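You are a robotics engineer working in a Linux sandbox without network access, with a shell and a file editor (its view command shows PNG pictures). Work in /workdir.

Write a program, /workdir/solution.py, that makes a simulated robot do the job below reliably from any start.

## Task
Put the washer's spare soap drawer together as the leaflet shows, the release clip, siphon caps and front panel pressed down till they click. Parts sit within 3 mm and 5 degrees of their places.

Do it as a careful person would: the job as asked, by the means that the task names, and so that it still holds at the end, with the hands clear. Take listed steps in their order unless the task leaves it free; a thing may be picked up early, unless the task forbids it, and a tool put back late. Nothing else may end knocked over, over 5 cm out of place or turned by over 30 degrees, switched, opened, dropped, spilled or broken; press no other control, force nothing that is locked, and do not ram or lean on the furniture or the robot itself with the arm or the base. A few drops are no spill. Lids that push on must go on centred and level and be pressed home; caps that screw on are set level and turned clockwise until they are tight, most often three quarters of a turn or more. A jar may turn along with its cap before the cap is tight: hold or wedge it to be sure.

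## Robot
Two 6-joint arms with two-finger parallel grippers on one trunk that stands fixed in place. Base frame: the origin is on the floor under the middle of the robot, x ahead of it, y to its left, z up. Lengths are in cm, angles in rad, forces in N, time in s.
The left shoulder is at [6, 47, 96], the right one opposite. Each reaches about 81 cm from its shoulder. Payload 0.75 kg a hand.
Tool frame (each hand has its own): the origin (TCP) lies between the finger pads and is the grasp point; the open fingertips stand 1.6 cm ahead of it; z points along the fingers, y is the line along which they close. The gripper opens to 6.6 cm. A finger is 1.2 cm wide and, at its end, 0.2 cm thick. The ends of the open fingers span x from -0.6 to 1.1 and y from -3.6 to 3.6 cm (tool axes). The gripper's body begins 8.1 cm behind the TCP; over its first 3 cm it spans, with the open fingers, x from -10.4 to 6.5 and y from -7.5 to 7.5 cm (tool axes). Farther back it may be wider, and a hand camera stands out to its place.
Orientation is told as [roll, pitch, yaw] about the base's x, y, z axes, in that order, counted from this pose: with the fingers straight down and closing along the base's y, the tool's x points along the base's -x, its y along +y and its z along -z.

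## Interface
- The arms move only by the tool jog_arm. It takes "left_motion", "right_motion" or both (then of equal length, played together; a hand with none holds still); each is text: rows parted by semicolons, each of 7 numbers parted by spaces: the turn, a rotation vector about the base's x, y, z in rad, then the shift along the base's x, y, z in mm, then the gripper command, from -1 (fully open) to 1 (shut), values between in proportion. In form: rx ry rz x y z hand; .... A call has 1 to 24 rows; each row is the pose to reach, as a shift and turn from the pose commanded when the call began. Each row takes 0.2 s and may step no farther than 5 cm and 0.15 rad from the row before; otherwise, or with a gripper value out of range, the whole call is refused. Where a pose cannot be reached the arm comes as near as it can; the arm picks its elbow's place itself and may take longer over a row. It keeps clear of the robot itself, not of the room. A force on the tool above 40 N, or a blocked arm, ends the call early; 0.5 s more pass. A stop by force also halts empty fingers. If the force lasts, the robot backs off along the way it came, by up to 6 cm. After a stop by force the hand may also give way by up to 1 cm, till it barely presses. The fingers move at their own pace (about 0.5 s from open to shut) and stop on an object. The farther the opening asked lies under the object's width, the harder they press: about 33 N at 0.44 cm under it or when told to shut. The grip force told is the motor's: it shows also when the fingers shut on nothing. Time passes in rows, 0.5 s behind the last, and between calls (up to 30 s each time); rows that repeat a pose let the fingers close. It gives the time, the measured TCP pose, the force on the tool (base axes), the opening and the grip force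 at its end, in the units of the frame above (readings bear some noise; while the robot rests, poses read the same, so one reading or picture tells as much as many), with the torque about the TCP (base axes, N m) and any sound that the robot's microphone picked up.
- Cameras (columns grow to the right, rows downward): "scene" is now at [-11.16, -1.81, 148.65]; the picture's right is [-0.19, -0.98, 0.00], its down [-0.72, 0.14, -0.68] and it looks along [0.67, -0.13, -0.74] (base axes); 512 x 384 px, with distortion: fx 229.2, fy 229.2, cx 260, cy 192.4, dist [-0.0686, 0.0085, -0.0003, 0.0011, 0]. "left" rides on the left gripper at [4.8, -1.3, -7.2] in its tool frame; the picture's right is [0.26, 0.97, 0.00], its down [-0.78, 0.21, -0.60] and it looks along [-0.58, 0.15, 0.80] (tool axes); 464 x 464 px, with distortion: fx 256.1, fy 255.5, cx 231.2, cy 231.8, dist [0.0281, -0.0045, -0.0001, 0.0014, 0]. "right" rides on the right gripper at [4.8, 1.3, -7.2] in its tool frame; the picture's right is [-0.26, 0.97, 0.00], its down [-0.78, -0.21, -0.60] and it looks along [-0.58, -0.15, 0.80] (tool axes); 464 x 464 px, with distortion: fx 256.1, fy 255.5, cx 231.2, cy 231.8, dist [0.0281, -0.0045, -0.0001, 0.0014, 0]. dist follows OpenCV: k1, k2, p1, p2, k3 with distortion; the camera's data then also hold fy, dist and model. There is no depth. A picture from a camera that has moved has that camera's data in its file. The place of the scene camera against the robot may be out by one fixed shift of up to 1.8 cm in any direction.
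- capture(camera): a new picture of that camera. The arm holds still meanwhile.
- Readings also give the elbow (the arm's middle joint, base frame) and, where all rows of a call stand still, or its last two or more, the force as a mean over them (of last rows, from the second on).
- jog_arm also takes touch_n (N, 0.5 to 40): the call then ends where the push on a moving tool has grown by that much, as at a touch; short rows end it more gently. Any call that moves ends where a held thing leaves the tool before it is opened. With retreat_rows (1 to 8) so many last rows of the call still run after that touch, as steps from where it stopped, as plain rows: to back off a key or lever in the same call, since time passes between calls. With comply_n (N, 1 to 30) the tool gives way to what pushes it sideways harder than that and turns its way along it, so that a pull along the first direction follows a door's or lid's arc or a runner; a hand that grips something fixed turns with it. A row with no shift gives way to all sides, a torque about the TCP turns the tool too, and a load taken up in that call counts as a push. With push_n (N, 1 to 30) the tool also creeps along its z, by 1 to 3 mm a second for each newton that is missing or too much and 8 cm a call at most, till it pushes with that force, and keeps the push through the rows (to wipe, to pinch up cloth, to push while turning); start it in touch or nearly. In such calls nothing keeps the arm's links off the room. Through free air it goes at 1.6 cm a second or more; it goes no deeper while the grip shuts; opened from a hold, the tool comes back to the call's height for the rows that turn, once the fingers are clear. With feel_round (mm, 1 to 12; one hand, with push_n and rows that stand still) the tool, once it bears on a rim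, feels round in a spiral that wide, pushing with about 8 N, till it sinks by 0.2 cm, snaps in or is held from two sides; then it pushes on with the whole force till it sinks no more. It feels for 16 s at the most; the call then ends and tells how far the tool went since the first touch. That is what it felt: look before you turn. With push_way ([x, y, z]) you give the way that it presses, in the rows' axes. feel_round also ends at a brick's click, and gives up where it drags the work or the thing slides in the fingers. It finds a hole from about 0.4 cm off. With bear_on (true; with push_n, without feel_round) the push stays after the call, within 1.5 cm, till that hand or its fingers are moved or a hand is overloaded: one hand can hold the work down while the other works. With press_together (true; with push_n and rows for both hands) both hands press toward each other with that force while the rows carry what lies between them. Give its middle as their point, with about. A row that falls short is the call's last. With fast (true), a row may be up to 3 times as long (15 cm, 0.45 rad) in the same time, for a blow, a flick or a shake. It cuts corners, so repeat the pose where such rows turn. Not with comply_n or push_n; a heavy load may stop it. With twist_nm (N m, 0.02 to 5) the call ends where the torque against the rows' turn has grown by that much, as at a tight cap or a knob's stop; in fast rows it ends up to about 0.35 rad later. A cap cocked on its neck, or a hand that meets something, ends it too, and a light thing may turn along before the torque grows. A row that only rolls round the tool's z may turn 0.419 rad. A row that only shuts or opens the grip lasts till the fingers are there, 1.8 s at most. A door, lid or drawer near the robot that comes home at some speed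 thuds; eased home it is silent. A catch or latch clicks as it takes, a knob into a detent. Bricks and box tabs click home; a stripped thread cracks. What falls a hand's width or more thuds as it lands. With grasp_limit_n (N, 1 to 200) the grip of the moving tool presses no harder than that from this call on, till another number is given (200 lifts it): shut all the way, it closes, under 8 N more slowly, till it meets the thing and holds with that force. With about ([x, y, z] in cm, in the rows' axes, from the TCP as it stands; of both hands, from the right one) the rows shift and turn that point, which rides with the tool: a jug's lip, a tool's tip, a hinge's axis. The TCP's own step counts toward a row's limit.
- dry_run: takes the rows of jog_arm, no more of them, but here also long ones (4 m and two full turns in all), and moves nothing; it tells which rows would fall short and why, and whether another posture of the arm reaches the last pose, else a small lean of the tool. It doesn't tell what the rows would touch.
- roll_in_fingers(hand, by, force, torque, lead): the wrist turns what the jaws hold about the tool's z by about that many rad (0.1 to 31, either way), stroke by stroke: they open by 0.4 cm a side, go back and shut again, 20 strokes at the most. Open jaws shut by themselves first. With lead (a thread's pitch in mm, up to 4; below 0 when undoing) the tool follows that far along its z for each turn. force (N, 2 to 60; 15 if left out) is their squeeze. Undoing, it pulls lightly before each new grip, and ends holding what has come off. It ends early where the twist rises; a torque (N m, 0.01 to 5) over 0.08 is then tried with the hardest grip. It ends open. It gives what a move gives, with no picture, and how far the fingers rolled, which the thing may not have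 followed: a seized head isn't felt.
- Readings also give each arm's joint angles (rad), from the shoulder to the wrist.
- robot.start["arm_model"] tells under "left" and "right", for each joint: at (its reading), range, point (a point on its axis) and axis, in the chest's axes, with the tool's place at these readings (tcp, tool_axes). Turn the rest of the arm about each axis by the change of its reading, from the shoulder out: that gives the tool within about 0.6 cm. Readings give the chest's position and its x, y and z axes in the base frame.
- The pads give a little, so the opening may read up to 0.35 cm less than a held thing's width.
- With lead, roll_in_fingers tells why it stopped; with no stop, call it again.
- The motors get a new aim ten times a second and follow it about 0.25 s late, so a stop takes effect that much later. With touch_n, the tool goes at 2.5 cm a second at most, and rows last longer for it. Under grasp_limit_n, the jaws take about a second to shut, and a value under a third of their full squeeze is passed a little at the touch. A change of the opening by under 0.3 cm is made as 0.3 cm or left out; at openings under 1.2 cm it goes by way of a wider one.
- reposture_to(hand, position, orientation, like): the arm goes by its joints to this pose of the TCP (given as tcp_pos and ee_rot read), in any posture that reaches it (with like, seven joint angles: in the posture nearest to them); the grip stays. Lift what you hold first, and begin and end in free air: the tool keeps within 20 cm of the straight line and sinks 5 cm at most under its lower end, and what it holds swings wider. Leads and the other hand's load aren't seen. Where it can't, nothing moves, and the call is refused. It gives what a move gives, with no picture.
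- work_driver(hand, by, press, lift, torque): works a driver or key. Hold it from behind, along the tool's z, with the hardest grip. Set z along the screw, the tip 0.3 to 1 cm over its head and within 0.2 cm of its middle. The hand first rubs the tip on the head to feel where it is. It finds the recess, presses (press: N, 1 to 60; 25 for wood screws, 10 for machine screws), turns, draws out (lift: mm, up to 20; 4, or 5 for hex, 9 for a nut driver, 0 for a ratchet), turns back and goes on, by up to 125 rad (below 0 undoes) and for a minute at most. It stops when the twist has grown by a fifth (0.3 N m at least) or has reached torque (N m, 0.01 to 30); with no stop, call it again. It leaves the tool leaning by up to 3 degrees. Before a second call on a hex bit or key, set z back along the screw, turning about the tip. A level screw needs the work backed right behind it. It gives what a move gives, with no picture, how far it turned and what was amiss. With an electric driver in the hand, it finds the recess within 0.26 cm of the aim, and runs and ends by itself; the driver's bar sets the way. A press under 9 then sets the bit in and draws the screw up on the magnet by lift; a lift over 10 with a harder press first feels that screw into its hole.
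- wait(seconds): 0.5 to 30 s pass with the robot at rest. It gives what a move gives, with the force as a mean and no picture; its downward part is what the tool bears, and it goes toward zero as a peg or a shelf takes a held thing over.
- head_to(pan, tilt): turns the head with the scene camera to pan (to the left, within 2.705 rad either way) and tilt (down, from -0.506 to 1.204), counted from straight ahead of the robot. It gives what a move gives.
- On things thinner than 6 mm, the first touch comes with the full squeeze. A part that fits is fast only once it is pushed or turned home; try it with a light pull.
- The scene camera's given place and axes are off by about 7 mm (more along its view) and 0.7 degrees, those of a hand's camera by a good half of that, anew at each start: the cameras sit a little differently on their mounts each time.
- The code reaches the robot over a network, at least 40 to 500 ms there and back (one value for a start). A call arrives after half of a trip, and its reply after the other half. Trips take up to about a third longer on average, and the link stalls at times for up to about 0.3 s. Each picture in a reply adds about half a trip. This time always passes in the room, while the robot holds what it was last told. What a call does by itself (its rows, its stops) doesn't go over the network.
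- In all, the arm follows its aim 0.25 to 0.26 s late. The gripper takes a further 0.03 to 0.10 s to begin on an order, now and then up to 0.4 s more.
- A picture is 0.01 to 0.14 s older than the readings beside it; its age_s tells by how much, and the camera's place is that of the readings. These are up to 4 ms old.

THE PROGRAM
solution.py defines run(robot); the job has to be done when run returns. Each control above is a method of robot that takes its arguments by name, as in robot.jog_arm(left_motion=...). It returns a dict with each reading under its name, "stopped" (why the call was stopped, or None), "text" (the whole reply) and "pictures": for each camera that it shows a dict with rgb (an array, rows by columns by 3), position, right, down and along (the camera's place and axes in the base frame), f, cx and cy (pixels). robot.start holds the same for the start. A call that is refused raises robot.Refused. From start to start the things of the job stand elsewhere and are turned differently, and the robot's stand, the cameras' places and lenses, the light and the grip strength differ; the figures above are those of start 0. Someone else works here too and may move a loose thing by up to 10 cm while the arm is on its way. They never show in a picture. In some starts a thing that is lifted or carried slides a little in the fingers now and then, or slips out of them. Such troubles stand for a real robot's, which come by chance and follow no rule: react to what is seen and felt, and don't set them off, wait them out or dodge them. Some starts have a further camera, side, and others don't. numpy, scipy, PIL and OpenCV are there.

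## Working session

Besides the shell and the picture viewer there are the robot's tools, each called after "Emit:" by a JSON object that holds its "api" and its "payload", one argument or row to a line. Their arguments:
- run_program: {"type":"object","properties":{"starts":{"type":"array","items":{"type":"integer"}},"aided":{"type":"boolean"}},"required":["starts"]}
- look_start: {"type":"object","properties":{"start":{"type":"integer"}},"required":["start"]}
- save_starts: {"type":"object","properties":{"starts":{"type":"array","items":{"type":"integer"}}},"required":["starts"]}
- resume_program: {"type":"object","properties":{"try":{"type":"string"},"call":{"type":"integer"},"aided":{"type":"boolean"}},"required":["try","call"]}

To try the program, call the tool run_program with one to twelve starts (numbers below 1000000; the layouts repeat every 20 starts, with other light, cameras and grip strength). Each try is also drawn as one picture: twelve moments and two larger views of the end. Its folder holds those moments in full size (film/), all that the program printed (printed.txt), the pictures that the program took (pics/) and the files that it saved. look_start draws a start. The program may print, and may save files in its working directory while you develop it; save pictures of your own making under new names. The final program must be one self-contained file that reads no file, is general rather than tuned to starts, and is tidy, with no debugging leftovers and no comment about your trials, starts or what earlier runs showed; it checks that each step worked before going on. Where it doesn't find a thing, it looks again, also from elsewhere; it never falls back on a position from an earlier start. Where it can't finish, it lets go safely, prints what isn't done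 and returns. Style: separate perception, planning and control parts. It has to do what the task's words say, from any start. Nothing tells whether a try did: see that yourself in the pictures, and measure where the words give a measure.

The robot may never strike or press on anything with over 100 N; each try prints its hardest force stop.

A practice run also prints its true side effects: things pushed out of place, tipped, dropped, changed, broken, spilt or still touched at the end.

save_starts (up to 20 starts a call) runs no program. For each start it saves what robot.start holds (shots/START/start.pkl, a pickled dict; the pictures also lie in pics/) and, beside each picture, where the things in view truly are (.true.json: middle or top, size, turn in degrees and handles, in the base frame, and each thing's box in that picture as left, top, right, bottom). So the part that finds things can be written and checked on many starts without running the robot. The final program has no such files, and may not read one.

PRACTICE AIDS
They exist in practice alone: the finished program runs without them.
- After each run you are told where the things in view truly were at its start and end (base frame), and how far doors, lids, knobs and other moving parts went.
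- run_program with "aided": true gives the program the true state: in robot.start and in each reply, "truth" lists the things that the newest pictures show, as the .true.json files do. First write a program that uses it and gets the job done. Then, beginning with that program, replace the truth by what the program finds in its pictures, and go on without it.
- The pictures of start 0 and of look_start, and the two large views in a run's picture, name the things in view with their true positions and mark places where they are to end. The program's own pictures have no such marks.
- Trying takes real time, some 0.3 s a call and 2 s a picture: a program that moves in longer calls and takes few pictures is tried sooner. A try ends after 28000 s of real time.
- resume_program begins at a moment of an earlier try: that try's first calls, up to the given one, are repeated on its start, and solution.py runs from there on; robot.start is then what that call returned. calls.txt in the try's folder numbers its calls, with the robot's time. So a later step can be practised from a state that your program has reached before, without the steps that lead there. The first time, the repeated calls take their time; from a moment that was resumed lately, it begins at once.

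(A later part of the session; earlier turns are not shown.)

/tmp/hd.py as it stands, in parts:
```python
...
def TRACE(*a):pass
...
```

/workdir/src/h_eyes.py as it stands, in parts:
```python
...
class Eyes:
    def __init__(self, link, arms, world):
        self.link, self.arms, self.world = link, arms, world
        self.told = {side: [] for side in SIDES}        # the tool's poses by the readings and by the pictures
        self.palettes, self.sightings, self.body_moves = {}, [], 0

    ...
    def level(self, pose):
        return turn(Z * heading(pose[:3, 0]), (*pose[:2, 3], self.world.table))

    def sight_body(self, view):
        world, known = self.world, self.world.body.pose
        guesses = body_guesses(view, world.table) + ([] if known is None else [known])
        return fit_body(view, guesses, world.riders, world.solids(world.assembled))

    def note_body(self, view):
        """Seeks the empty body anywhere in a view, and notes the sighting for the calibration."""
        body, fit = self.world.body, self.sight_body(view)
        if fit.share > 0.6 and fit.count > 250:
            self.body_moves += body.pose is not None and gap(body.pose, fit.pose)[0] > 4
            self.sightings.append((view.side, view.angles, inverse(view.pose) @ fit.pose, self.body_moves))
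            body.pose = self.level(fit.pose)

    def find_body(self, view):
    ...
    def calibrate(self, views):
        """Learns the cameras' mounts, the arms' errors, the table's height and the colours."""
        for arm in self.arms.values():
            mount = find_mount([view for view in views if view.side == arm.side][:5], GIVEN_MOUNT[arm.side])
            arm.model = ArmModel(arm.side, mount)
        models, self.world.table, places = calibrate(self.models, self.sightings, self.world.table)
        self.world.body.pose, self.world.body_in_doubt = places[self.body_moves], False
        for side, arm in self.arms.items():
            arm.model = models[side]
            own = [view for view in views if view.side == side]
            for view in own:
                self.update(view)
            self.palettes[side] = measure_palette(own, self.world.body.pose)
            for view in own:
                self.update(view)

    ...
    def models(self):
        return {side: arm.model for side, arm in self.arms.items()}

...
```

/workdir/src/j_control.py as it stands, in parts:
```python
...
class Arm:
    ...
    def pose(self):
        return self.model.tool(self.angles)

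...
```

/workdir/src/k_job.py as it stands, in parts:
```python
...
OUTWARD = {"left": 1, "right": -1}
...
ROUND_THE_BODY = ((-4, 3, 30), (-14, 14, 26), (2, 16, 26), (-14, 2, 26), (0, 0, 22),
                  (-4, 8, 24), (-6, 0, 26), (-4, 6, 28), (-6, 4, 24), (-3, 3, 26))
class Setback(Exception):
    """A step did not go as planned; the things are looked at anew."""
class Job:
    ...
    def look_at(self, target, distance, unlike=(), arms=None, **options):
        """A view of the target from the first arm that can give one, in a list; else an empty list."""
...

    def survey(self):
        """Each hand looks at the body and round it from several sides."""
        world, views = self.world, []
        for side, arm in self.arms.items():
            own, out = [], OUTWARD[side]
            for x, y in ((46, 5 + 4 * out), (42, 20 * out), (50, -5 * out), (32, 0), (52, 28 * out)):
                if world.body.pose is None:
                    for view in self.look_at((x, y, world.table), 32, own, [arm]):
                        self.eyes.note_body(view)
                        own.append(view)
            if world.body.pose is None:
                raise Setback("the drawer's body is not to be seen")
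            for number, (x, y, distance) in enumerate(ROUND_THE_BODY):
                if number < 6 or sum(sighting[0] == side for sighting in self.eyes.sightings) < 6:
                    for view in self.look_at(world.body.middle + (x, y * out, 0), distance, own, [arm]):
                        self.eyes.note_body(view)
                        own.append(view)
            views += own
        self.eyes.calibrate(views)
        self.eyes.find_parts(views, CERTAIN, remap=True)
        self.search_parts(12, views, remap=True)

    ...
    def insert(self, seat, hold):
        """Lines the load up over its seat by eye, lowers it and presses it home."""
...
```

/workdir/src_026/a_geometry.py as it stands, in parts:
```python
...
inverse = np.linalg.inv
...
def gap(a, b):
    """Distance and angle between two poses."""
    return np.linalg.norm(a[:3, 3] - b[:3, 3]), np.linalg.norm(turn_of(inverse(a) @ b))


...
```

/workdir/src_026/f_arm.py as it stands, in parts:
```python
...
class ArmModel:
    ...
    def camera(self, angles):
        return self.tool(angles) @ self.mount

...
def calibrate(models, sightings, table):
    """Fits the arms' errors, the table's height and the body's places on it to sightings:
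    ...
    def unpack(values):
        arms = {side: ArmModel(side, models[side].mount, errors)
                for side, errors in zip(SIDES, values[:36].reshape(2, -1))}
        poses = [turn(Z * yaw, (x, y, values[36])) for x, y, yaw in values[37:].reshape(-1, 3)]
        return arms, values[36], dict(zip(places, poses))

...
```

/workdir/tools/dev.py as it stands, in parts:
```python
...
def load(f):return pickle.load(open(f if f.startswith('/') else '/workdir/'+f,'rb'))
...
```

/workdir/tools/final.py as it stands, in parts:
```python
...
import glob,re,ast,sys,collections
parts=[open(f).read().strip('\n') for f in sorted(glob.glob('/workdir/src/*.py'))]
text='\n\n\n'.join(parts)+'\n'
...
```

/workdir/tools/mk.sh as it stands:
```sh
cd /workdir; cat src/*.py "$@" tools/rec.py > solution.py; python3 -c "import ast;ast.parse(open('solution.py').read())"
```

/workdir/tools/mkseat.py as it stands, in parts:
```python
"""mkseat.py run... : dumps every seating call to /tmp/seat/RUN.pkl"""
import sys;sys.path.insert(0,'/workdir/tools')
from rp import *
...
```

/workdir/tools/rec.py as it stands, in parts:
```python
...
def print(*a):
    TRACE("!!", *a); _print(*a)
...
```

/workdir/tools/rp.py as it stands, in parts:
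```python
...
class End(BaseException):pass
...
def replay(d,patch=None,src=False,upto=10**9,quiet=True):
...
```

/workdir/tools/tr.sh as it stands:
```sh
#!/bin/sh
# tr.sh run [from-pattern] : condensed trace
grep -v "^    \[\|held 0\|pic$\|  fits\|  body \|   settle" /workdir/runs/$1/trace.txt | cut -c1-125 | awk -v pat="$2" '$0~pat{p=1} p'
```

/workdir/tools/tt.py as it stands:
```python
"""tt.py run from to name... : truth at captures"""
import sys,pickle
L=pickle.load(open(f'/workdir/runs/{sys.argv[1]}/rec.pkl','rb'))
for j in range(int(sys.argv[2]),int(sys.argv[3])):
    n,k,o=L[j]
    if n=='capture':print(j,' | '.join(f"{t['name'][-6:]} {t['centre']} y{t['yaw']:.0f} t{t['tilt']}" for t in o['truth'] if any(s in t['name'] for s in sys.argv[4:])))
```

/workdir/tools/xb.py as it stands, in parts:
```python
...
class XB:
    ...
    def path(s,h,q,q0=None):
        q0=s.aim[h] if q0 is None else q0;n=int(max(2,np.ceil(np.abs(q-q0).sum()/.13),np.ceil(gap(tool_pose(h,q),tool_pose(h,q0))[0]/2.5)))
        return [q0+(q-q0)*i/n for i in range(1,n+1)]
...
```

```bash
cd /workdir && python3 tools/chk.py '028*' | grep -v "put together"; sh tools/tr.sh 028_start188 "." | grep -v "^  miss\|^  press\|^  confirm\|^  grasp\|^  taken" | head -120
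```

```text
028_start180 t 703.7 worst 0.15 ok snaps 4 thud 0 blocked 0 tips 0 stops 0
028_start181 t 936.1 worst 0.17 ok snaps 4 thud 0 blocked 0 tips 1 stops 0
      slide drawer body [-1.5  3. ] 12.0
      !! release clip: the release clip is no longer there
      slide release clip [-6.99  0.34] 0.0
      slide drawer body [-10.5   4.5] 48.0
      slide drawer body [-10.5   4.5] 48.0
028_start182 t 569.0 worst 0.14 ok snaps 4 thud 0 blocked 0 tips 0 stops 0
028_start183 t 534.9 worst 0.12 ok snaps 4 thud 0 blocked 0 tips 0 stops 0
028_start184 t 836.2 worst 0.08 ok snaps 4 thud 0 blocked 1 tips 0 stops 0
028_start185 t 563.3 worst 0.15 ok snaps 4 thud 0 blocked 1 tips 0 stops 0
028_start186 t 780.8 worst 0.11 ok snaps 4 thud 0 blocked 0 tips 0 stops 0
028_start187 t 654.1 worst 0.10 ok snaps 4 thud 0 blocked 0 tips 0 stops 0
028_start188 t 969.0 worst 0.08 ok snaps 4 thud 0 blocked 0 tips 0 stops 0
      slide drawer body [-10.5   7.5] 0.0
      slide drawer body [-10.5   7.5] 0.0
      !! detergent gate: things stand otherwise at the drawer body
      slide drawer body [-12.    4.5] 0.0
      !! release clip: the release clip is no longer there
      !! bleach insert: the drawer's body is no longer there
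      !! detergent gate: the drawer's body is no longer there
028_start189 t 579.8 worst 0.10 ok snaps 4 thud 0 blocked 0 tips 0 stops 0
028_start190 t 781.8 worst 0.13 ok snaps 4 thud 0 blocked 2 tips 1 stops 0
      slide drawer body [-1.5  3. ] 24.0
      !! bleach insert: the bleach insert is no longer there
028_start191 t 642.5 worst 0.15 ok snaps 4 thud 0 blocked 0 tips 0 stops 0
  found orange 0.43 0.58 [34.35 15.28 76.53]
  found red 0.36 0.63 [ 60.41 -15.94  74.83]
  found blue 0.49 0.74 [55.7  21.98 75.61]
  found green 0.45 0.73 [ 45.22 -19.15  75.68]
  found pale 0.31 0.49 [41.66  0.46 74.85]
  found pale 0.17 0.29 [44.3   7.59 74.55]
  found pale 0.17 0.29 [44.3   7.59 74.55]
search ['detergent gate', 'siphon cap', 'siphon cap', 'front panel'] [70.6  29.4  75.72]
  found orange 0.43 0.58 [34.35 15.28 76.53]
  found pale 0.31 0.49 [41.66  0.46 74.85]
  found pale 0.17 0.29 [44.3   7.59 74.55]
  found pale 0.17 0.29 [44.3   7.59 74.55]
search ['detergent gate', 'siphon cap', 'siphon cap', 'front panel'] [ 30.6  -13.8   75.72]
  found orange 0.43 0.58 [34.35 15.28 76.53]
  found pale 0.29 0.47 [41.66  0.46 74.83]
  found pale 0.17 0.31 [42.48 -8.04 74.55]
  found pale 0.17 0.31 [42.48 -8.04 74.55]
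search ['detergent gate', 'siphon cap', 'siphon cap', 'front panel'] [ 70.6  -20.2   75.72]
  found orange 0.43 0.58 [34.35 15.28 76.53]
  found pale 0.29 0.47 [41.66  0.46 74.83]
  found pale 0.17 0.31 [42.48 -8.04 74.55]
  found pale 0.17 0.31 [42.48 -8.04 74.55]
search ['detergent gate', 'siphon cap', 'siphon cap', 'front panel'] [70.6  23.   75.72]
  found orange 0.43 0.58 [34.35 15.28 76.53]
  found pale 0.29 0.47 [41.66  0.46 74.83]
  found pale 0.17 0.31 [42.48 -8.04 74.55]
  found pale 0.17 0.31 [42.48 -8.04 74.55]
search ['detergent gate', 'siphon cap', 'siphon cap', 'front panel'] [30.6  26.2  75.72]
  found orange 0.39 0.61 [34.37 15.26 76.54]
  found pale 0.34 0.54 [39.92 -0.23 74.88]
  found pale 0.17 0.31 [42.48 -8.04 74.55]
  found pale 0.17 0.31 [42.48 -8.04 74.55]
search ['siphon cap', 'siphon cap', 'front panel'] [ 33.8  -20.2   75.72]
  found pale 0.52 0.75 [39.9  -0.96 74.88]
  found pale 0.41 0.64 [ 55.35 -14.6   76.1 ]
  found pale 0.43 0.66 [ 58.26 -20.87  76.14]
slide drawer body [-10.5   7.5] 0.0
front panel [('r', 4, 1.95), ('r', 5, 1.95)] t 242.0
  down [0.09 0.05 0.1 ]
slide drawer body [-10.5   7.5] 0.0
!! detergent gate: things stand otherwise at the drawer body
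body search False [59.23  3.4  73.76]
slide drawer body [-12.    4.5] 0.0
body search False [47.48  8.13 73.82]
detergent gate [('l', 0, 1.4), ('l', 0, 1.4)] t 382.4
  clicked False drop 0.0
  seating detergent gate [-0.02 -0.03  0.11] 0.5
release clip [('r', 10, 2.4), ('r', 10, 2.4), ('l', 20, 2.4), ('l', 20, 2.4)] t 439.9
  down [-0.02  0.02  0.23]
release clip [('l', 20, 2.4), ('l', 20, 2.4)] t 484.9
!! release clip: the release clip is no longer there
search ['release clip'] [32.2   2.2  75.72]
search ['release clip'] [32.2   5.4  75.72]
search ['release clip'] [35.4   0.6  75.72]
  found red 0.41 0.67 [32.56  3.7  74.78]
release clip [('l', 20, 2.4), ('l', 20, 2.4)] t 508.1
  SLID 0.68 23 43 [ 0.01 -0.   -0.35] [-0.16 -0.45 -0.36]
# 218 jog_arm snap None False
  clicked True drop 0.0
  seating release clip [ 0.   -0.06  0.15] 1.3
softener insert [('l', 0, 4.3), ('l', 0, 4.3)] t 576.8
  clicked False drop 0.75
  seating softener insert [-0.02  0.01 -0.03] 0.5
bleach insert [('r', 20, 0.3), ('r', 20, 0.3)] t 617.9
!! bleach insert: the drawer's body is no longer there
body search False [45.78  6.57 73.74]
  down [0.17 0.09 0.26]
bleach insert [('r', 10, 0.3), ('r', 10, 0.3)] t 668.2
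  clicked False drop 0.25
  seating bleach insert [ 0.03 -0.04 -0.01] 0.5
siphon cap [('r', 20, 1.8), ('r', 20, 1.8)] t 719.9
# 347 jog_arm snap None False
  clicked True drop 0.0
  seating siphon cap [-0.01 -0.01 -0.06] 1.1
siphon cap [('r', 10, 1.8), ('r', 10, 1.8)] t 772.0
# 387 jog_arm snap None False
  clicked True drop 0.0
  seating siphon cap [ 0.02 -0.01 -0.01] 1.1
front panel [('r', 45, 1.95), ('r', 50, 1.95), ('r', 20, 1.4), ('r', 20, 1.4)] t 830.9
  down [0.03 0.09 0.23]
front panel [('r', 20, 1.4), ('r', 20, 1.4)] t 869.0
# 452 jog_arm snap None False
  clicked True drop 0.0
  seating front panel [0.02 0.02 0.04] 0.3
!! detergent gate: the drawer's body is no longer there
body search False [46.87  8.02 73.72]
  seating detergent gate [ 0.03 -0.09  0.08] 0.6
  seating release clip [-0.07 -0.03  0.03] 0.7
  seating softener insert [-0.27 -0.14  0.09] 2.1
  seating softener insert [ 0.08 -0.11  0.02] 1.0
  seating bleach insert [ 0.01 -0.01 -0.05] 0.6
  seating siphon cap [ 0.03 -0.08 -0.01] 0.8
  seating siphon cap [ 0.02 -0.06  0.03] 1.3
  seating front panel [ 0.13 -0.02  0.09] 1.5
!! The drawer is put together.
!! calls 485 pics 101 cpu 175
```

```bash
cd /workdir && grep -n "!!\|  body \|pic$\|body search" runs/028_start188/trace.txt | awk -F: '{print $2}' | tr '\n' ' ' | sed 's/# \([0-9]*\) pic/\n\1/g' | grep "body" | cut -c1-170; python3 tools/tt.py 028_start188 0 485 body | awk '{k=$0;sub(/^[0-9]+ /,"",k); if(k!=p)print; p=k}'
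```

```text
89   body 0.08 454 [-0.19 -0.03  0.08] !! detergent gate 
91   body 0.76 1380 [ 0.   -0.    0.04] body search False [59.23  3.4  73.76] 
93   body 0.79 458 [-0.08 -0.01 -0.02] 
111   body 0.71 1364 [-0.   -0.    0.09] body search False [47.48  8.13 73.82] 
129   body 0.64 477 [-0.11  0.03 -0.06] 
132   body 0.61 387 [ 0.01  0.02 -0.03] 
142   body 0.57 229 [-0.04  0.01  0.04] 
147   body 0.59 391 [ 0.02 -0.01 -0.03] 
176   body 0.74 549 [-0.04  0.01 -0.03] !! release clip 
186   body 0.63 1080 [-0.09 -0.11  0.11] 
199   body 0.66 392 [ 0.07  0.12 -0.06] 
205   body 0.58 323 [-0.02  0.03  0.  ] 
211   body 0.58 330 [-0.02 -0.01 -0.02] 
216   body 0.48 218 [-0.04  0.03  0.02] 
222   body 0.69 401 [-0.06 -0.02 -0.03] 
238   body 0.63 358 [ 0.05 -0.05  0.03] 
241   body 0.62 443 [-0.02  0.   -0.02] 
250   body 0.63 522 [-0.04  0.05  0.01] 
253   body 0.6 827 [-0.   -0.03 -0.02] 
270   body 0.05 576 [-0.65  0.04 -0.09] !! bleach insert 
272   body 0.76 604 [0.   0.   0.02] body search False [45.78  6.57 73.74] 
299   body 0.73 513 [-0.   -0.07 -0.02] 
304   body 0.68 402 [0.02 0.04 0.05] 
314   body 0.48 213 [ 0.03  0.06 -0.  ] 
317   body 0.72 395 [-0.    0.01  0.  ] 
333   body 0.72 686 [-0.07  0.03 -0.01] 
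337   body 0.7 580 [-0.05  0.01  0.02] 
345   body 0.61 371 [ 0.   -0.09 -0.08] 
351   body 0.64 634 [-0.15 -0.1   0.05] 
368   body 0.75 839 [ 0.01 -0.    0.  ] 
377   body 0.64 734 [ 0.01 -0.03 -0.02] 
386   body 0.59 624 [-0.03  0.01  0.05] 
391   body 0.69 908 [ 0.01 -0.01 -0.02] 
434   body 0.68 466 [ 0.03 -0.05  0.01] 
437   body 0.62 366 [-0.02 -0.01 -0.01] 
451   body 0.58 197 [-0.2  -0.04  0.  ] 
456   body 0.59 397 [-0.01 -0.    0.04] 
459   body 0.18 1383 [ 0.99  1.02 -0.06] 
461   body 0.13 1419 [ 0.79  0.81 -0.03] 
463   body 0.08 1212 [0.08 0.37 0.06] 
464   body 0.09 675 [ 0.15  0.43 -0.04] 
466   body 0.07 673 [0.9  0.37 0.07] 
468   body 0.09 671 [0.81 0.36 0.16] !! detergent gate 
470   body 0.71 601 [-0.02  0.02  0.  ] body search False [46.87  8.02 73.72] 
471   body 0.7 579 [0.01 0.   0.  ] 
473   body 0.6 621 [ 0.05 -0.05 -0.06] 
474   body 0.56 673 [0.01 0.04 0.04] 
475   body 0.48 773 [-0.02  0.01  0.01] 
478   body 0.58 748 [-0.09  0.03  0.06] 
479   body 0.6 884 [ 0.02  0.   -0.02] 
480   body 0.6 976 [-0.01  0.   -0.  ] 
481   body 0.57 1078 [-0.    0.   -0.01] 
482   body 0.55 1176 [-0.02 -0.01 -0.01] !! The drawer is put together. !! calls 485 pics 101 cpu 175 
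5 r body [57.0, 1.9, 76.4] y-99 t0
111 r body [45.3, 7.0, 76.4] y-100 t0
142 r body [45.3, 7.0, 76.4] y-99 t0
205 r body [45.3, 7.1, 76.4] y-99 t0
222 r body [45.2, 7.1, 76.4] y-99 t0
314 r body [45.2, 7.2, 76.4] y-99 t0
345 r body [45.1, 7.0, 76.4] y-99 t0
351 r body [45.0, 6.9, 76.4] y-99 t0
451 r body [44.8, 6.9, 76.4] y-99 t0
```

```bash
cd /workdir && sed -n 60,121p src/f_arm.py; cat > /tmp/u8.py <<'E'
import sys;sys.path.insert(0,'/workdir/tools')
from rp import *
def patch(ns):
    E=ns['Eyes'];n0=E.note_body;c0=E.calibrate
    def note(s,v):
        k=len(s.sightings);n0(s,v)
        if len(s.sightings)>k:
            P=v.pose@s.sightings[-1][2];print(ns['fake'].i,v.side,P[:3,3],np.degrees(ns['turn_of'](P)),s.body_moves)
        else:print(ns['fake'].i,v.side,'none')
    def cal(s,views):
        c0(s,views)
        for sd,a,T,m in s.sightings:print(sd,(s.arms[sd].model.camera(a)@T)[:3,3],m)
        raise End('cal')
    E.note_body=note;E.calibrate=cal
replay(sys.argv[1],patch)
E
OMP_NUM_THREADS=1 python3 /tmp/u8.py 028_start188
```

```text
GIVEN_MOUNT = {"left": turn((-0.5438, -0.4188, 1.2641), (4.83, -1.28, -7.25)),
               "right": turn((-0.4482, -0.5818, 1.7594), (4.83, 1.28, -7.25))}


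class ArmModel:
    """Where a hand truly is at given joint readings. Its errors are: the six joints' zeros,
    the turn and shift of the arm's foot, and the turn and shift of the hand on its wrist."""

    SPREAD = np.array([0.04] * 6 + [0.007] * 3 + [0.5] * 3 + [0.004] * 3 + [0.1] * 3)

    def __init__(self, side, mount, errors=np.zeros(18)):
        self.side, self.mount, self.errors = side, mount, errors
        self.zeros = errors[:6]
        self.foot = turn(errors[6:9], errors[9:12] + SHOULDER[side]) @ frame(-SHOULDER[side])
        self.wrist = turn(errors[12:15], errors[15:])

    def frames(self, angles):
        return self.foot @ joint_frames(self.side, angles + self.zeros)

    def tool(self, angles):
        return self.frames(angles)[-1] @ self.wrist

    def camera(self, angles):
        return self.tool(angles) @ self.mount

    def angles(self, poses):
        return joint_angles(self.side, inverse(self.foot) @ poses @ inverse(self.wrist)) - self.zeros


def calibrate(models, sightings, table):
    """Fits the arms' errors, the table's height and the body's places on it to sightings:
    (side, joint angles, the body's pose in the camera's frame, a label for its place).
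    Returns the arms' models, the table's height and the body's pose for each label."""
    places = {label: models[side].camera(angles) @ seen for side, angles, seen, label in sightings}
    start = np.concatenate([models[side].errors for side in SIDES] + [[table]] +
                           [(*pose[:2, 3], heading(pose[:3, 0])) for pose in places.values()])
    expected = np.r_[np.zeros(36), start[36:]]
    spread = np.r_[ArmModel.SPREAD, ArmModel.SPREAD, 3, np.full(3 * len(places), 10)]

    def unpack(values):
        arms = {side: ArmModel(side, models[side].mount, errors)
                for side, errors in zip(SIDES, values[:36].reshape(2, -1))}
        poses = [turn(Z * yaw, (x, y, values[36])) for x, y, yaw in values[37:].reshape(-1, 3)]
        return arms, values[36], dict(zip(places, poses))

    def misfit(values):
        arms, _, poses = unpack(values)
        errors = [inverse(poses[label]) @ arms[side].camera(angles) @ seen for side, angles, seen, label in sightings]
        return np.ravel([np.r_[cv2.Rodrigues(error[:3, :3])[0][:, 0] / 0.0025, error[:3, 3] / 0.04]
                         for error in errors])

    values, prior = start, np.diag(spread ** -2.0)
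    for _ in range(3):
        now = misfit(values)
        slopes = np.array([(misfit(values + 1e-4 * nudge) - now) / 1e-4 for nudge in np.eye(len(values))]).T
        weights = np.ones(len(now))
        for _ in range(6):
            step = np.linalg.solve(slopes.T * weights @ slopes + prior,
                                   prior @ (expected - values) - slopes.T @ (weights * now))
            weights = np.repeat(1 / (1 + np.mean((now + slopes @ step).reshape(-1, 6) ** 2, axis=1) / 4), 6)
        values = values + step
    return unpack(values)
5 left [55.71  2.16 72.7 ] [  -3.26    3.69 -101.15] 0
7 left [54.71  1.8  74.22] [  -5.71    1.24 -101.29] 0
9 left [55.33  2.09 74.67] [  -6.12    0.92 -100.98] 0
11 left [56.72  4.87 73.5 ] [ -2.     5.41 -96.76] 0
15 left [56.97  1.36 74.88] [  -3.74    0.05 -101.93] 0
17 left [57.74  2.76 75.02] [  -2.39   -0.18 -101.22] 0
21 left [56.58  5.54 72.51] [ -2.16   4.83 -96.83] 0
25 right [56.56  1.51 74.24] [   0.16    2.7  -102.19] 1
27 right [57.14  1.73 74.58] [  -0.07    2.08 -102.28] 1
29 right none
31 right [56.36  0.79 73.66] [  -0.15    2.28 -102.59] 1
34 right [56.71  1.82 74.29] [   0.2     3.14 -101.83] 1
36 right [57.41  1.75 74.89] [   0.41    2.81 -102.42] 1
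39 right [57.41  1.63 75.09] [  -0.77    2.73 -101.92] 1
left [59.2   3.29 73.7 ] 0
left [59.24  3.27 73.63] 0
left [59.24  3.26 73.61] 0
left [59.18  3.35 73.79] 0
left [59.21  3.31 73.77] 0
left [59.24  3.31 73.75] 0
left [59.23  3.27 73.73] 0
right [57.57  1.22 73.69] 1
right [57.55  1.25 73.8 ] 1
right [57.55  1.24 73.74] 1
right [57.57  1.21 73.7 ] 1
right [57.57  1.3  73.71] 1
right [57.57  1.27 73.71] 1
replay: End('cal')
```

```bash
cd /workdir && mkdir -p /tmp/sg && cat > /tmp/u9.py <<'E'
import sys;sys.path.insert(0,'/workdir/tools')
from rp import *
idx=[]
def patch(ns):
    E=ns['Eyes'];n0=E.note_body;c0=ns['calibrate']
    def note(s,v):
        k=len(s.sightings);n0(s,v)
        if len(s.sightings)>k:
            t=[t for t in ns['fake'].log[ns['fake'].i][2]['truth'] if 'body' in t['name']]
            idx.append((ns['fake'].i,t[0]['centre'] if t else None,t[0]['yaw'] if t else None))
    def cal(models,sightings,table):
        pickle.dump(({s:m.mount for s,m in models.items()},sightings,idx),open('/tmp/sg/'+sys.argv[1]+'.pkl','wb'))
        raise End('cal')
    E.note_body=note;ns['calibrate']=cal
replay(sys.argv[1],patch)
E
ls -d runs/02[2-8]* | sed 's/runs.//' | OMP_NUM_THREADS=1 timeout 575 xargs -P2 -I{} sh -c 'python3 /tmp/u9.py {} > /dev/null 2>&1'; ls /tmp/sg | wc -l; ls -d runs/02[2-8]* | wc -l
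```

```text
58
72
```

```bash
cd /workdir && python3 - <<'E'
import pickle,glob,numpy as np
for f in sorted(glob.glob('/tmp/sg/*.pkl')):
    m,S,idx=pickle.load(open(f,'rb'))
    lab=''.join(f"{s[0][0]}{int(s[3])} " for s in S)
    c=np.array([i[1] for i in idx if i[1]])
    mv=np.linalg.norm(np.diff(c,axis=0),axis=1).max()
    if S[-1][3] or mv>0.3:print(f[8:-4],lab,'true move',round(mv,1))
E
python3 - <<'E'
import pickle,glob,numpy as np
# teleports in general
for d in sorted(glob.glob('/workdir/runs/02[2-8]*')):
    t=open(d+'/trace.txt').read()
    if 'no longer there' not in t and 'stand otherwise' not in t: continue
    L=pickle.load(open(d+'/rec.pkl','rb'));last={};out=[]
    for j,(n,k,o) in enumerate(L):
        if n!='capture':continue
        for x in o['truth']:
            if 'cap' in x['name'] or not any(s in x['name'] for s in ('body','insert','gate','clip','panel')):continue
            c=np.array(x['centre']);p=last.get(x['name'])
            if p is not None and abs(c[2]-p[0][2])<.15 and np.linalg.norm(c-p[0])>1.5 and c[2]<77.65:
                w=[min(y[2][s+'_width'] for y in L[p[2]:j] if y[0]=='jog_arm') if any(y[0]=='jog_arm' for y in L[p[2]:j]) else 9 for s in ('left','right')]
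                g=max([y[2][s+'_grasp_force'] for y in L[p[2]:j] if y[0]=='jog_arm' for s in ('left','right')]+[0])
                if g<5:out.append((j,x['name'][-6:],round(float(np.linalg.norm(c-p[0])),1),round(x['yaw']-p[1])))
            last[x['name']]=(c,x['yaw'],j)
    print(d[14:],out)
E
```

```text
022_start88 l0 l0 l0 l0 l0 l1 r1 r1 r1 r1 r1 r1  true move 0.0
024_start135 l0 l0 l1 l1 l1 l1 l1 r1 r1 r1 r1 r1 r1  true move 0.0
026_start175 l0 l0 l1 l1 l1 l1 r1 r1 r1 r1 r1 r1  true move 0.0
022_start73 []
022_start99 [(352, ' panel', 6.9, -2)]
023_start102 [(76, 'e clip', 6.6, -3)]
023_start104 [(72, 'e clip', 7.0, -4)]
023_start112 [(83, 'e clip', 5.1, -2)]
024_start120 []
024_start133 []
024_start138 [(92, 'e clip', 5.7, -1)]
025_start145 [(166, 'insert', 9.9, 3)]
025_start159 []
026_start140 [(89, 'e clip', 6.6, 2)]
026_start170 []
026_start173 []
027_start168 [(41, 'r body', 3.0, -1)]
028_start181 [(99, 'e clip', 9.6, 5)]
028_start188 []
028_start190 [(219, 'insert', 6.0, 0)]
```

```bash
cd /workdir && python3 - <<'E'
import sys
sys.path.insert(0,'/workdir/tools'); from ed import sub
sub('f','''def calibrate(models, sightings, table):
    """Fits the arms' errors, the table's height and the body's places on it to sightings:
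    (side, joint angles, the body's pose in the camera's frame, a label for its place).
    Returns the arms' models, the table's height and the body's pose for each label."""
    places = {label: models[side].camera(angles) @ seen for side, angles, seen, label in sightings}
''','''def calibrate(models, sightings, table, moved_after):
    """Fits the arms' errors, the table's height and the body's place on it to sightings: (side, joint
    angles, the body's pose in the camera's frame). The first `moved_after` of them show it at another place.
    Returns how unlikely that is, the arms' models, the table's height and the body's last pose."""
    sightings = [(*sighting, number >= moved_after) for number, sighting in enumerate(sightings)]
    places = {late: models[side].camera(angles) @ seen for side, angles, seen, late in sightings}
''')
sub('f','''inverse(poses[label]) @ arms[side].camera(angles) @ seen for side, angles, seen, label in sightings]''','''inverse(poses[late]) @ arms[side].camera(angles) @ seen for side, angles, seen, late in sightings]''')
sub('f','''    return unpack(values)
''','''    arms, table, poses = unpack(values)
    cost = -4 * np.log(weights).sum() + np.sum(((values - expected) / spread) ** 2) + 40 * len(places)
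    return cost, arms, table, poses[True]
''') if False else None
s=open('src/f_arm.py').read()
assert s.rstrip().endswith('return unpack(values)')
s=s.rstrip()[:-len('return unpack(values)')]+'''arms, table, poses = unpack(values)
    cost = -4 * np.log(weights).sum() + np.sum(((values - expected) / spread) ** 2) + 40 * len(places)
    return cost, arms, table, poses[True]
'''
open('src/f_arm.py','w').write(s)
sub('h','self.palettes, self.sightings, self.body_moves = {}, [], 0','self.palettes, self.sightings = {}, []')
sub('h','''        body, fit = self.world.body, self.sight_body(view)
        if fit.share > 0.6 and fit.count > 250:
            self.body_moves += body.pose is not None and gap(body.pose, fit.pose)[0] > 4
            self.sightings.append((view.side, view.angles, inverse(view.pose) @ fit.pose, self.body_moves))
            body.pose = self.level(fit.pose)
''','''        fit = self.sight_body(view)
        if fit.share > 0.6 and fit.count > 250:
            self.sightings.append((view.side, view.angles, inverse(view.pose) @ fit.pose))
            self.world.body.pose = self.level(fit.pose)
''')
sub('h','''        models, self.world.table, places = calibrate(self.models, self.sightings, self.world.table)
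        self.world.body.pose, self.world.body_in_doubt = places[self.body_moves], False
''','''        fits = [calibrate(self.models, self.sightings, self.world.table, moved_after)
                for moved_after in range(len(self.sightings))]
        TRACE("calibrate", np.array([fit[0] for fit in fits]).round())
        _, models, self.world.table, self.world.body.pose = min(fits, key=lambda fit: fit[0])
        self.world.body_in_doubt = False
''')
sub('k','''    def survey(self):
        """Each hand looks at the body and round it from several sides."""
        world, views = self.world, []
        for side, arm in self.arms.items():
            own, out = [], OUTWARD[side]
            for x, y in ((46, 5 + 4 * out), (42, 20 * out), (50, -5 * out), (32, 0), (52, 28 * out)):
                if world.body.pose is None:
                    for view in self.look_at((x, y, world.table), 32, own, [arm]):
                        self.eyes.note_body(view)
                        own.append(view)
            if world.body.pose is None:
                raise Setback("the drawer's body is not to be seen")
            for number, (x, y, distance) in enumerate(ROUND_THE_BODY):
                if number < 6 or sum(sighting[0] == side for sighting in self.eyes.sightings) < 6:
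                    for view in self.look_at(world.body.middle + (x, y * out, 0), distance, own, [arm]):
                        self.eyes.note_body(view)
                        own.append(view)
            views += own
        self.eyes.calibrate(views)
''','''    def look_round(self, arm, looks, views):
        """Adds one hand's views from round the body: so many, and more till it has been sighted as often."""
        world, out, enough = self.world, OUTWARD[arm.side], len(self.eyes.sightings) + looks

        def glance(target, distance):
            for view in self.look_at(target, distance, [own for own in views if own.side == arm.side], [arm]):
                self.eyes.note_body(view)
                views.append(view)

        for x, y in ((46, 5 + 4 * out), (42, 20 * out), (50, -5 * out), (32, 0), (52, 28 * out)):
            if world.body.pose is None:
                glance((x, y, world.table), 32)
        if world.body.pose is None:
            raise Setback("the drawer's body is not to be seen")
        for number, (x, y, distance) in enumerate(ROUND_THE_BODY):
            if number < looks or len(self.eyes.sightings) < enough:
                glance(world.body.middle + (x, y * out, 0), distance)

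    def survey(self):
        """Each hand looks at the body and round it. The first then looks again, so that both
        have seen it at one place even if someone moves it meanwhile."""
        views = []
        for side, looks in (("left", 6), ("right", 6), ("left", 2)):
            self.look_round(self.arms[side], looks, views)
        self.eyes.calibrate(views)
''')
E
cat > /tmp/u10.py <<'E'
import os;os.environ['OMP_NUM_THREADS']='1'
import glob,pickle,numpy as np,time,sys
ns={'TRACE':lambda *a:None};exec(''.join(open(f).read() for f in sorted(glob.glob('/workdir/src/*.py'))),ns)
np.set_printoptions(precision=1,suppress=True,linewidth=200)
rng=np.random.default_rng(1)
for f in sorted(glob.glob('/tmp/sg/*.pkl'))[int(sys.argv[1])::2]:
    m,S,idx=pickle.load(open(f,'rb'));S=[s[:3] for s in S];M={s:ns['ArmModel'](s,m[s]) for s in m}
    t=time.time();F=[ns['calibrate'](M,S,74.,k) for k in range(len(S))];t=time.time()-t
    c=np.array([x[0] for x in F]);A=F[0][1]
    k=rng.integers(1,len(S));d=rng.uniform(1.5,10);a=rng.uniform(0,6.3);P=F[0][3]
    mv=ns['shifted'](P@ns['turn'](ns['Z']*rng.normal()*.05),(d*np.cos(a),d*np.sin(a),0))@ns['inverse'](P)
    S2=[(s,q,T if i<k else ns['inverse'](A[s].camera(q))@mv@A[s].camera(q)@T) for i,(s,q,T) in enumerate(S)]
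    F2=[ns['calibrate'](M,S2,74.,j) for j in range(len(S))];c2=np.array([x[0] for x in F2]);b=c2.argmin()
    print(f[8:-4],'%.1fs'%t,'none %.0f best split %+.0f'%(c[0],c[1:].min()-c[0]),'| moved at',k,'(r from',[s[0] for s in S].index('right'),') by %.1f'%d,'found',b,'err %.2f'%np.linalg.norm((F2[b][3]-mv@P)[:3,3]),flush=True)
E
(python3 /tmp/u10.py 0 > /tmp/u10_0.txt &  python3 /tmp/u10.py 1 > /tmp/u10_1.txt; wait); cat /tmp/u10_?.txt
```

```text
022_start66 2.1s none 104 best split +37 | moved at 6 (r from 7 ) by 9.6 found 6 err 0.06
022_start73 2.0s none 98 best split +32 | moved at 7 (r from 7 ) by 4.2 found 0 err 2.85
022_start80 2.0s none 102 best split +35 | moved at 4 (r from 7 ) by 6.2 found 4 err 0.05
022_start87 2.0s none 87 best split +36 | moved at 5 (r from 7 ) by 6.1 found 5 err 0.03
022_start93 1.7s none 77 best split +37 | moved at 2 (r from 6 ) by 5.4 found 2 err 0.07
022_start98 2.1s none 112 best split +36 | moved at 4 (r from 7 ) by 3.2 found 4 err 0.04
023_start102 2.1s none 107 best split +33 | moved at 1 (r from 7 ) by 5.6 found 1 err 0.01
023_start104 1.8s none 95 best split +31 | moved at 4 (r from 6 ) by 7.7 found 4 err 0.02
023_start106 1.8s none 70 best split +38 | moved at 8 (r from 6 ) by 9.7 found 8 err 0.01
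023_start111 2.1s none 110 best split +29 | moved at 2 (r from 7 ) by 6.8 found 2 err 0.02
023_start114 1.8s none 83 best split +29 | moved at 9 (r from 6 ) by 1.8 found 9 err 0.04
023_start117 2.2s none 91 best split +36 | moved at 12 (r from 7 ) by 2.0 found 12 err 0.03
024_start104 1.8s none 100 best split +31 | moved at 3 (r from 6 ) by 3.7 found 3 err 0.04
024_start120 2.0s none 79 best split +33 | moved at 8 (r from 7 ) by 5.8 found 8 err 0.05
024_start127 2.1s none 99 best split +33 | moved at 7 (r from 7 ) by 7.3 found 7 err 2.68
024_start129 2.1s none 81 best split +34 | moved at 10 (r from 7 ) by 8.3 found 10 err 0.05
024_start135 2.1s none 73 best split +38 | moved at 3 (r from 7 ) by 8.8 found 3 err 0.00
025_start120 2.1s none 81 best split +33 | moved at 11 (r from 7 ) by 3.8 found 11 err 0.05
025_start142 1.8s none 70 best split +35 | moved at 3 (r from 6 ) by 8.6 found 3 err 0.01
025_start145 2.1s none 76 best split +37 | moved at 9 (r from 7 ) by 6.9 found 9 err 0.02
025_start147 2.1s none 96 best split +37 | moved at 11 (r from 7 ) by 5.6 found 11 err 0.07
025_start152 1.8s none 135 best split +31 | moved at 2 (r from 6 ) by 6.5 found 2 err 0.08
025_start157 2.0s none 83 best split +37 | moved at 6 (r from 7 ) by 8.5 found 6 err 0.08
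026_start140 2.1s none 75 best split +33 | moved at 12 (r from 7 ) by 3.6 found 12 err 0.08
026_start161 1.9s none 90 best split +35 | moved at 10 (r from 6 ) by 2.0 found 10 err 0.01
026_start167 1.8s none 110 best split +34 | moved at 10 (r from 6 ) by 4.7 found 10 err 0.05
026_start170 2.0s none 102 best split +37 | moved at 9 (r from 7 ) by 4.9 found 9 err 0.08
026_start174 2.2s none 104 best split +22 | moved at 3 (r from 7 ) by 5.1 found 3 err 0.02
026_start178 2.2s none 103 best split +36 | moved at 10 (r from 7 ) by 7.7 found 10 err 0.07
022_start69 1.8s none 72 best split +31 | moved at 6 (r from 6 ) by 9.6 found 6 err 1.54
022_start77 2.0s none 75 best split +39 | moved at 7 (r from 7 ) by 4.2 found 0 err 2.68
022_start81 2.0s none 83 best split +35 | moved at 4 (r from 7 ) by 6.2 found 4 err 0.01
022_start88 1.7s none 88 best split +38 | moved at 5 (r from 6 ) by 6.1 found 5 err 0.02
022_start95 1.7s none 73 best split +37 | moved at 2 (r from 6 ) by 5.4 found 2 err 0.01
022_start99 2.0s none 82 best split +31 | moved at 4 (r from 7 ) by 3.2 found 4 err 0.06
023_start103 2.1s none 88 best split +36 | moved at 1 (r from 7 ) by 5.6 found 1 err 0.02
023_start105 2.1s none 95 best split +31 | moved at 4 (r from 7 ) by 7.7 found 4 err 0.04
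023_start110 2.1s none 118 best split +36 | moved at 9 (r from 7 ) by 9.7 found 9 err 0.12
023_start112 2.1s none 96 best split +35 | moved at 2 (r from 7 ) by 6.8 found 2 err 0.05
023_start116 2.1s none 94 best split +30 | moved at 10 (r from 7 ) by 1.8 found 10 err 0.05
023_start98 2.1s none 92 best split +37 | moved at 12 (r from 7 ) by 2.0 found 12 err 0.07
024_start114 1.8s none 86 best split +25 | moved at 3 (r from 6 ) by 3.7 found 3 err 0.02
024_start121 1.7s none 92 best split +32 | moved at 7 (r from 6 ) by 5.8 found 7 err 0.03
024_start128 2.1s none 98 best split +37 | moved at 7 (r from 7 ) by 7.3 found 7 err 0.28
024_start133 2.1s none 110 best split +33 | moved at 10 (r from 7 ) by 8.3 found 10 err 0.04
024_start138 2.1s none 104 best split +33 | moved at 3 (r from 7 ) by 8.8 found 3 err 0.04
025_start140 2.1s none 71 best split +34 | moved at 11 (r from 7 ) by 3.8 found 11 err 0.05
025_start143 2.1s none 91 best split +36 | moved at 4 (r from 7 ) by 8.6 found 4 err 0.06
025_start146 1.8s none 94 best split +36 | moved at 8 (r from 6 ) by 6.9 found 8 err 0.09
025_start151 1.7s none 91 best split +35 | moved at 10 (r from 6 ) by 5.6 found 10 err 0.01
025_start156 2.1s none 101 best split +31 | moved at 2 (r from 7 ) by 6.5 found 2 err 0.01
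025_start159 1.7s none 85 best split +34 | moved at 5 (r from 6 ) by 8.5 found 5 err 0.11
026_start160 2.0s none 84 best split +38 | moved at 12 (r from 7 ) by 3.6 found 12 err 0.01
026_start164 1.8s none 102 best split +24 | moved at 10 (r from 6 ) by 2.0 found 10 err 0.13
026_start168 1.9s none 91 best split +37 | moved at 10 (r from 6 ) by 4.7 found 10 err 0.04
026_start173 2.0s none 81 best split +34 | moved at 9 (r from 7 ) by 4.9 found 9 err 0.03
026_start175 1.7s none 69 best split +38 | moved at 2 (r from 6 ) by 5.1 found 2 err 0.03
026_start179 2.2s none 77 best split +34 | moved at 10 (r from 7 ) by 7.7 found 10 err 0.02
```

```bash
cd /workdir && sh tools/mk.sh
```

```text
(no output)
```

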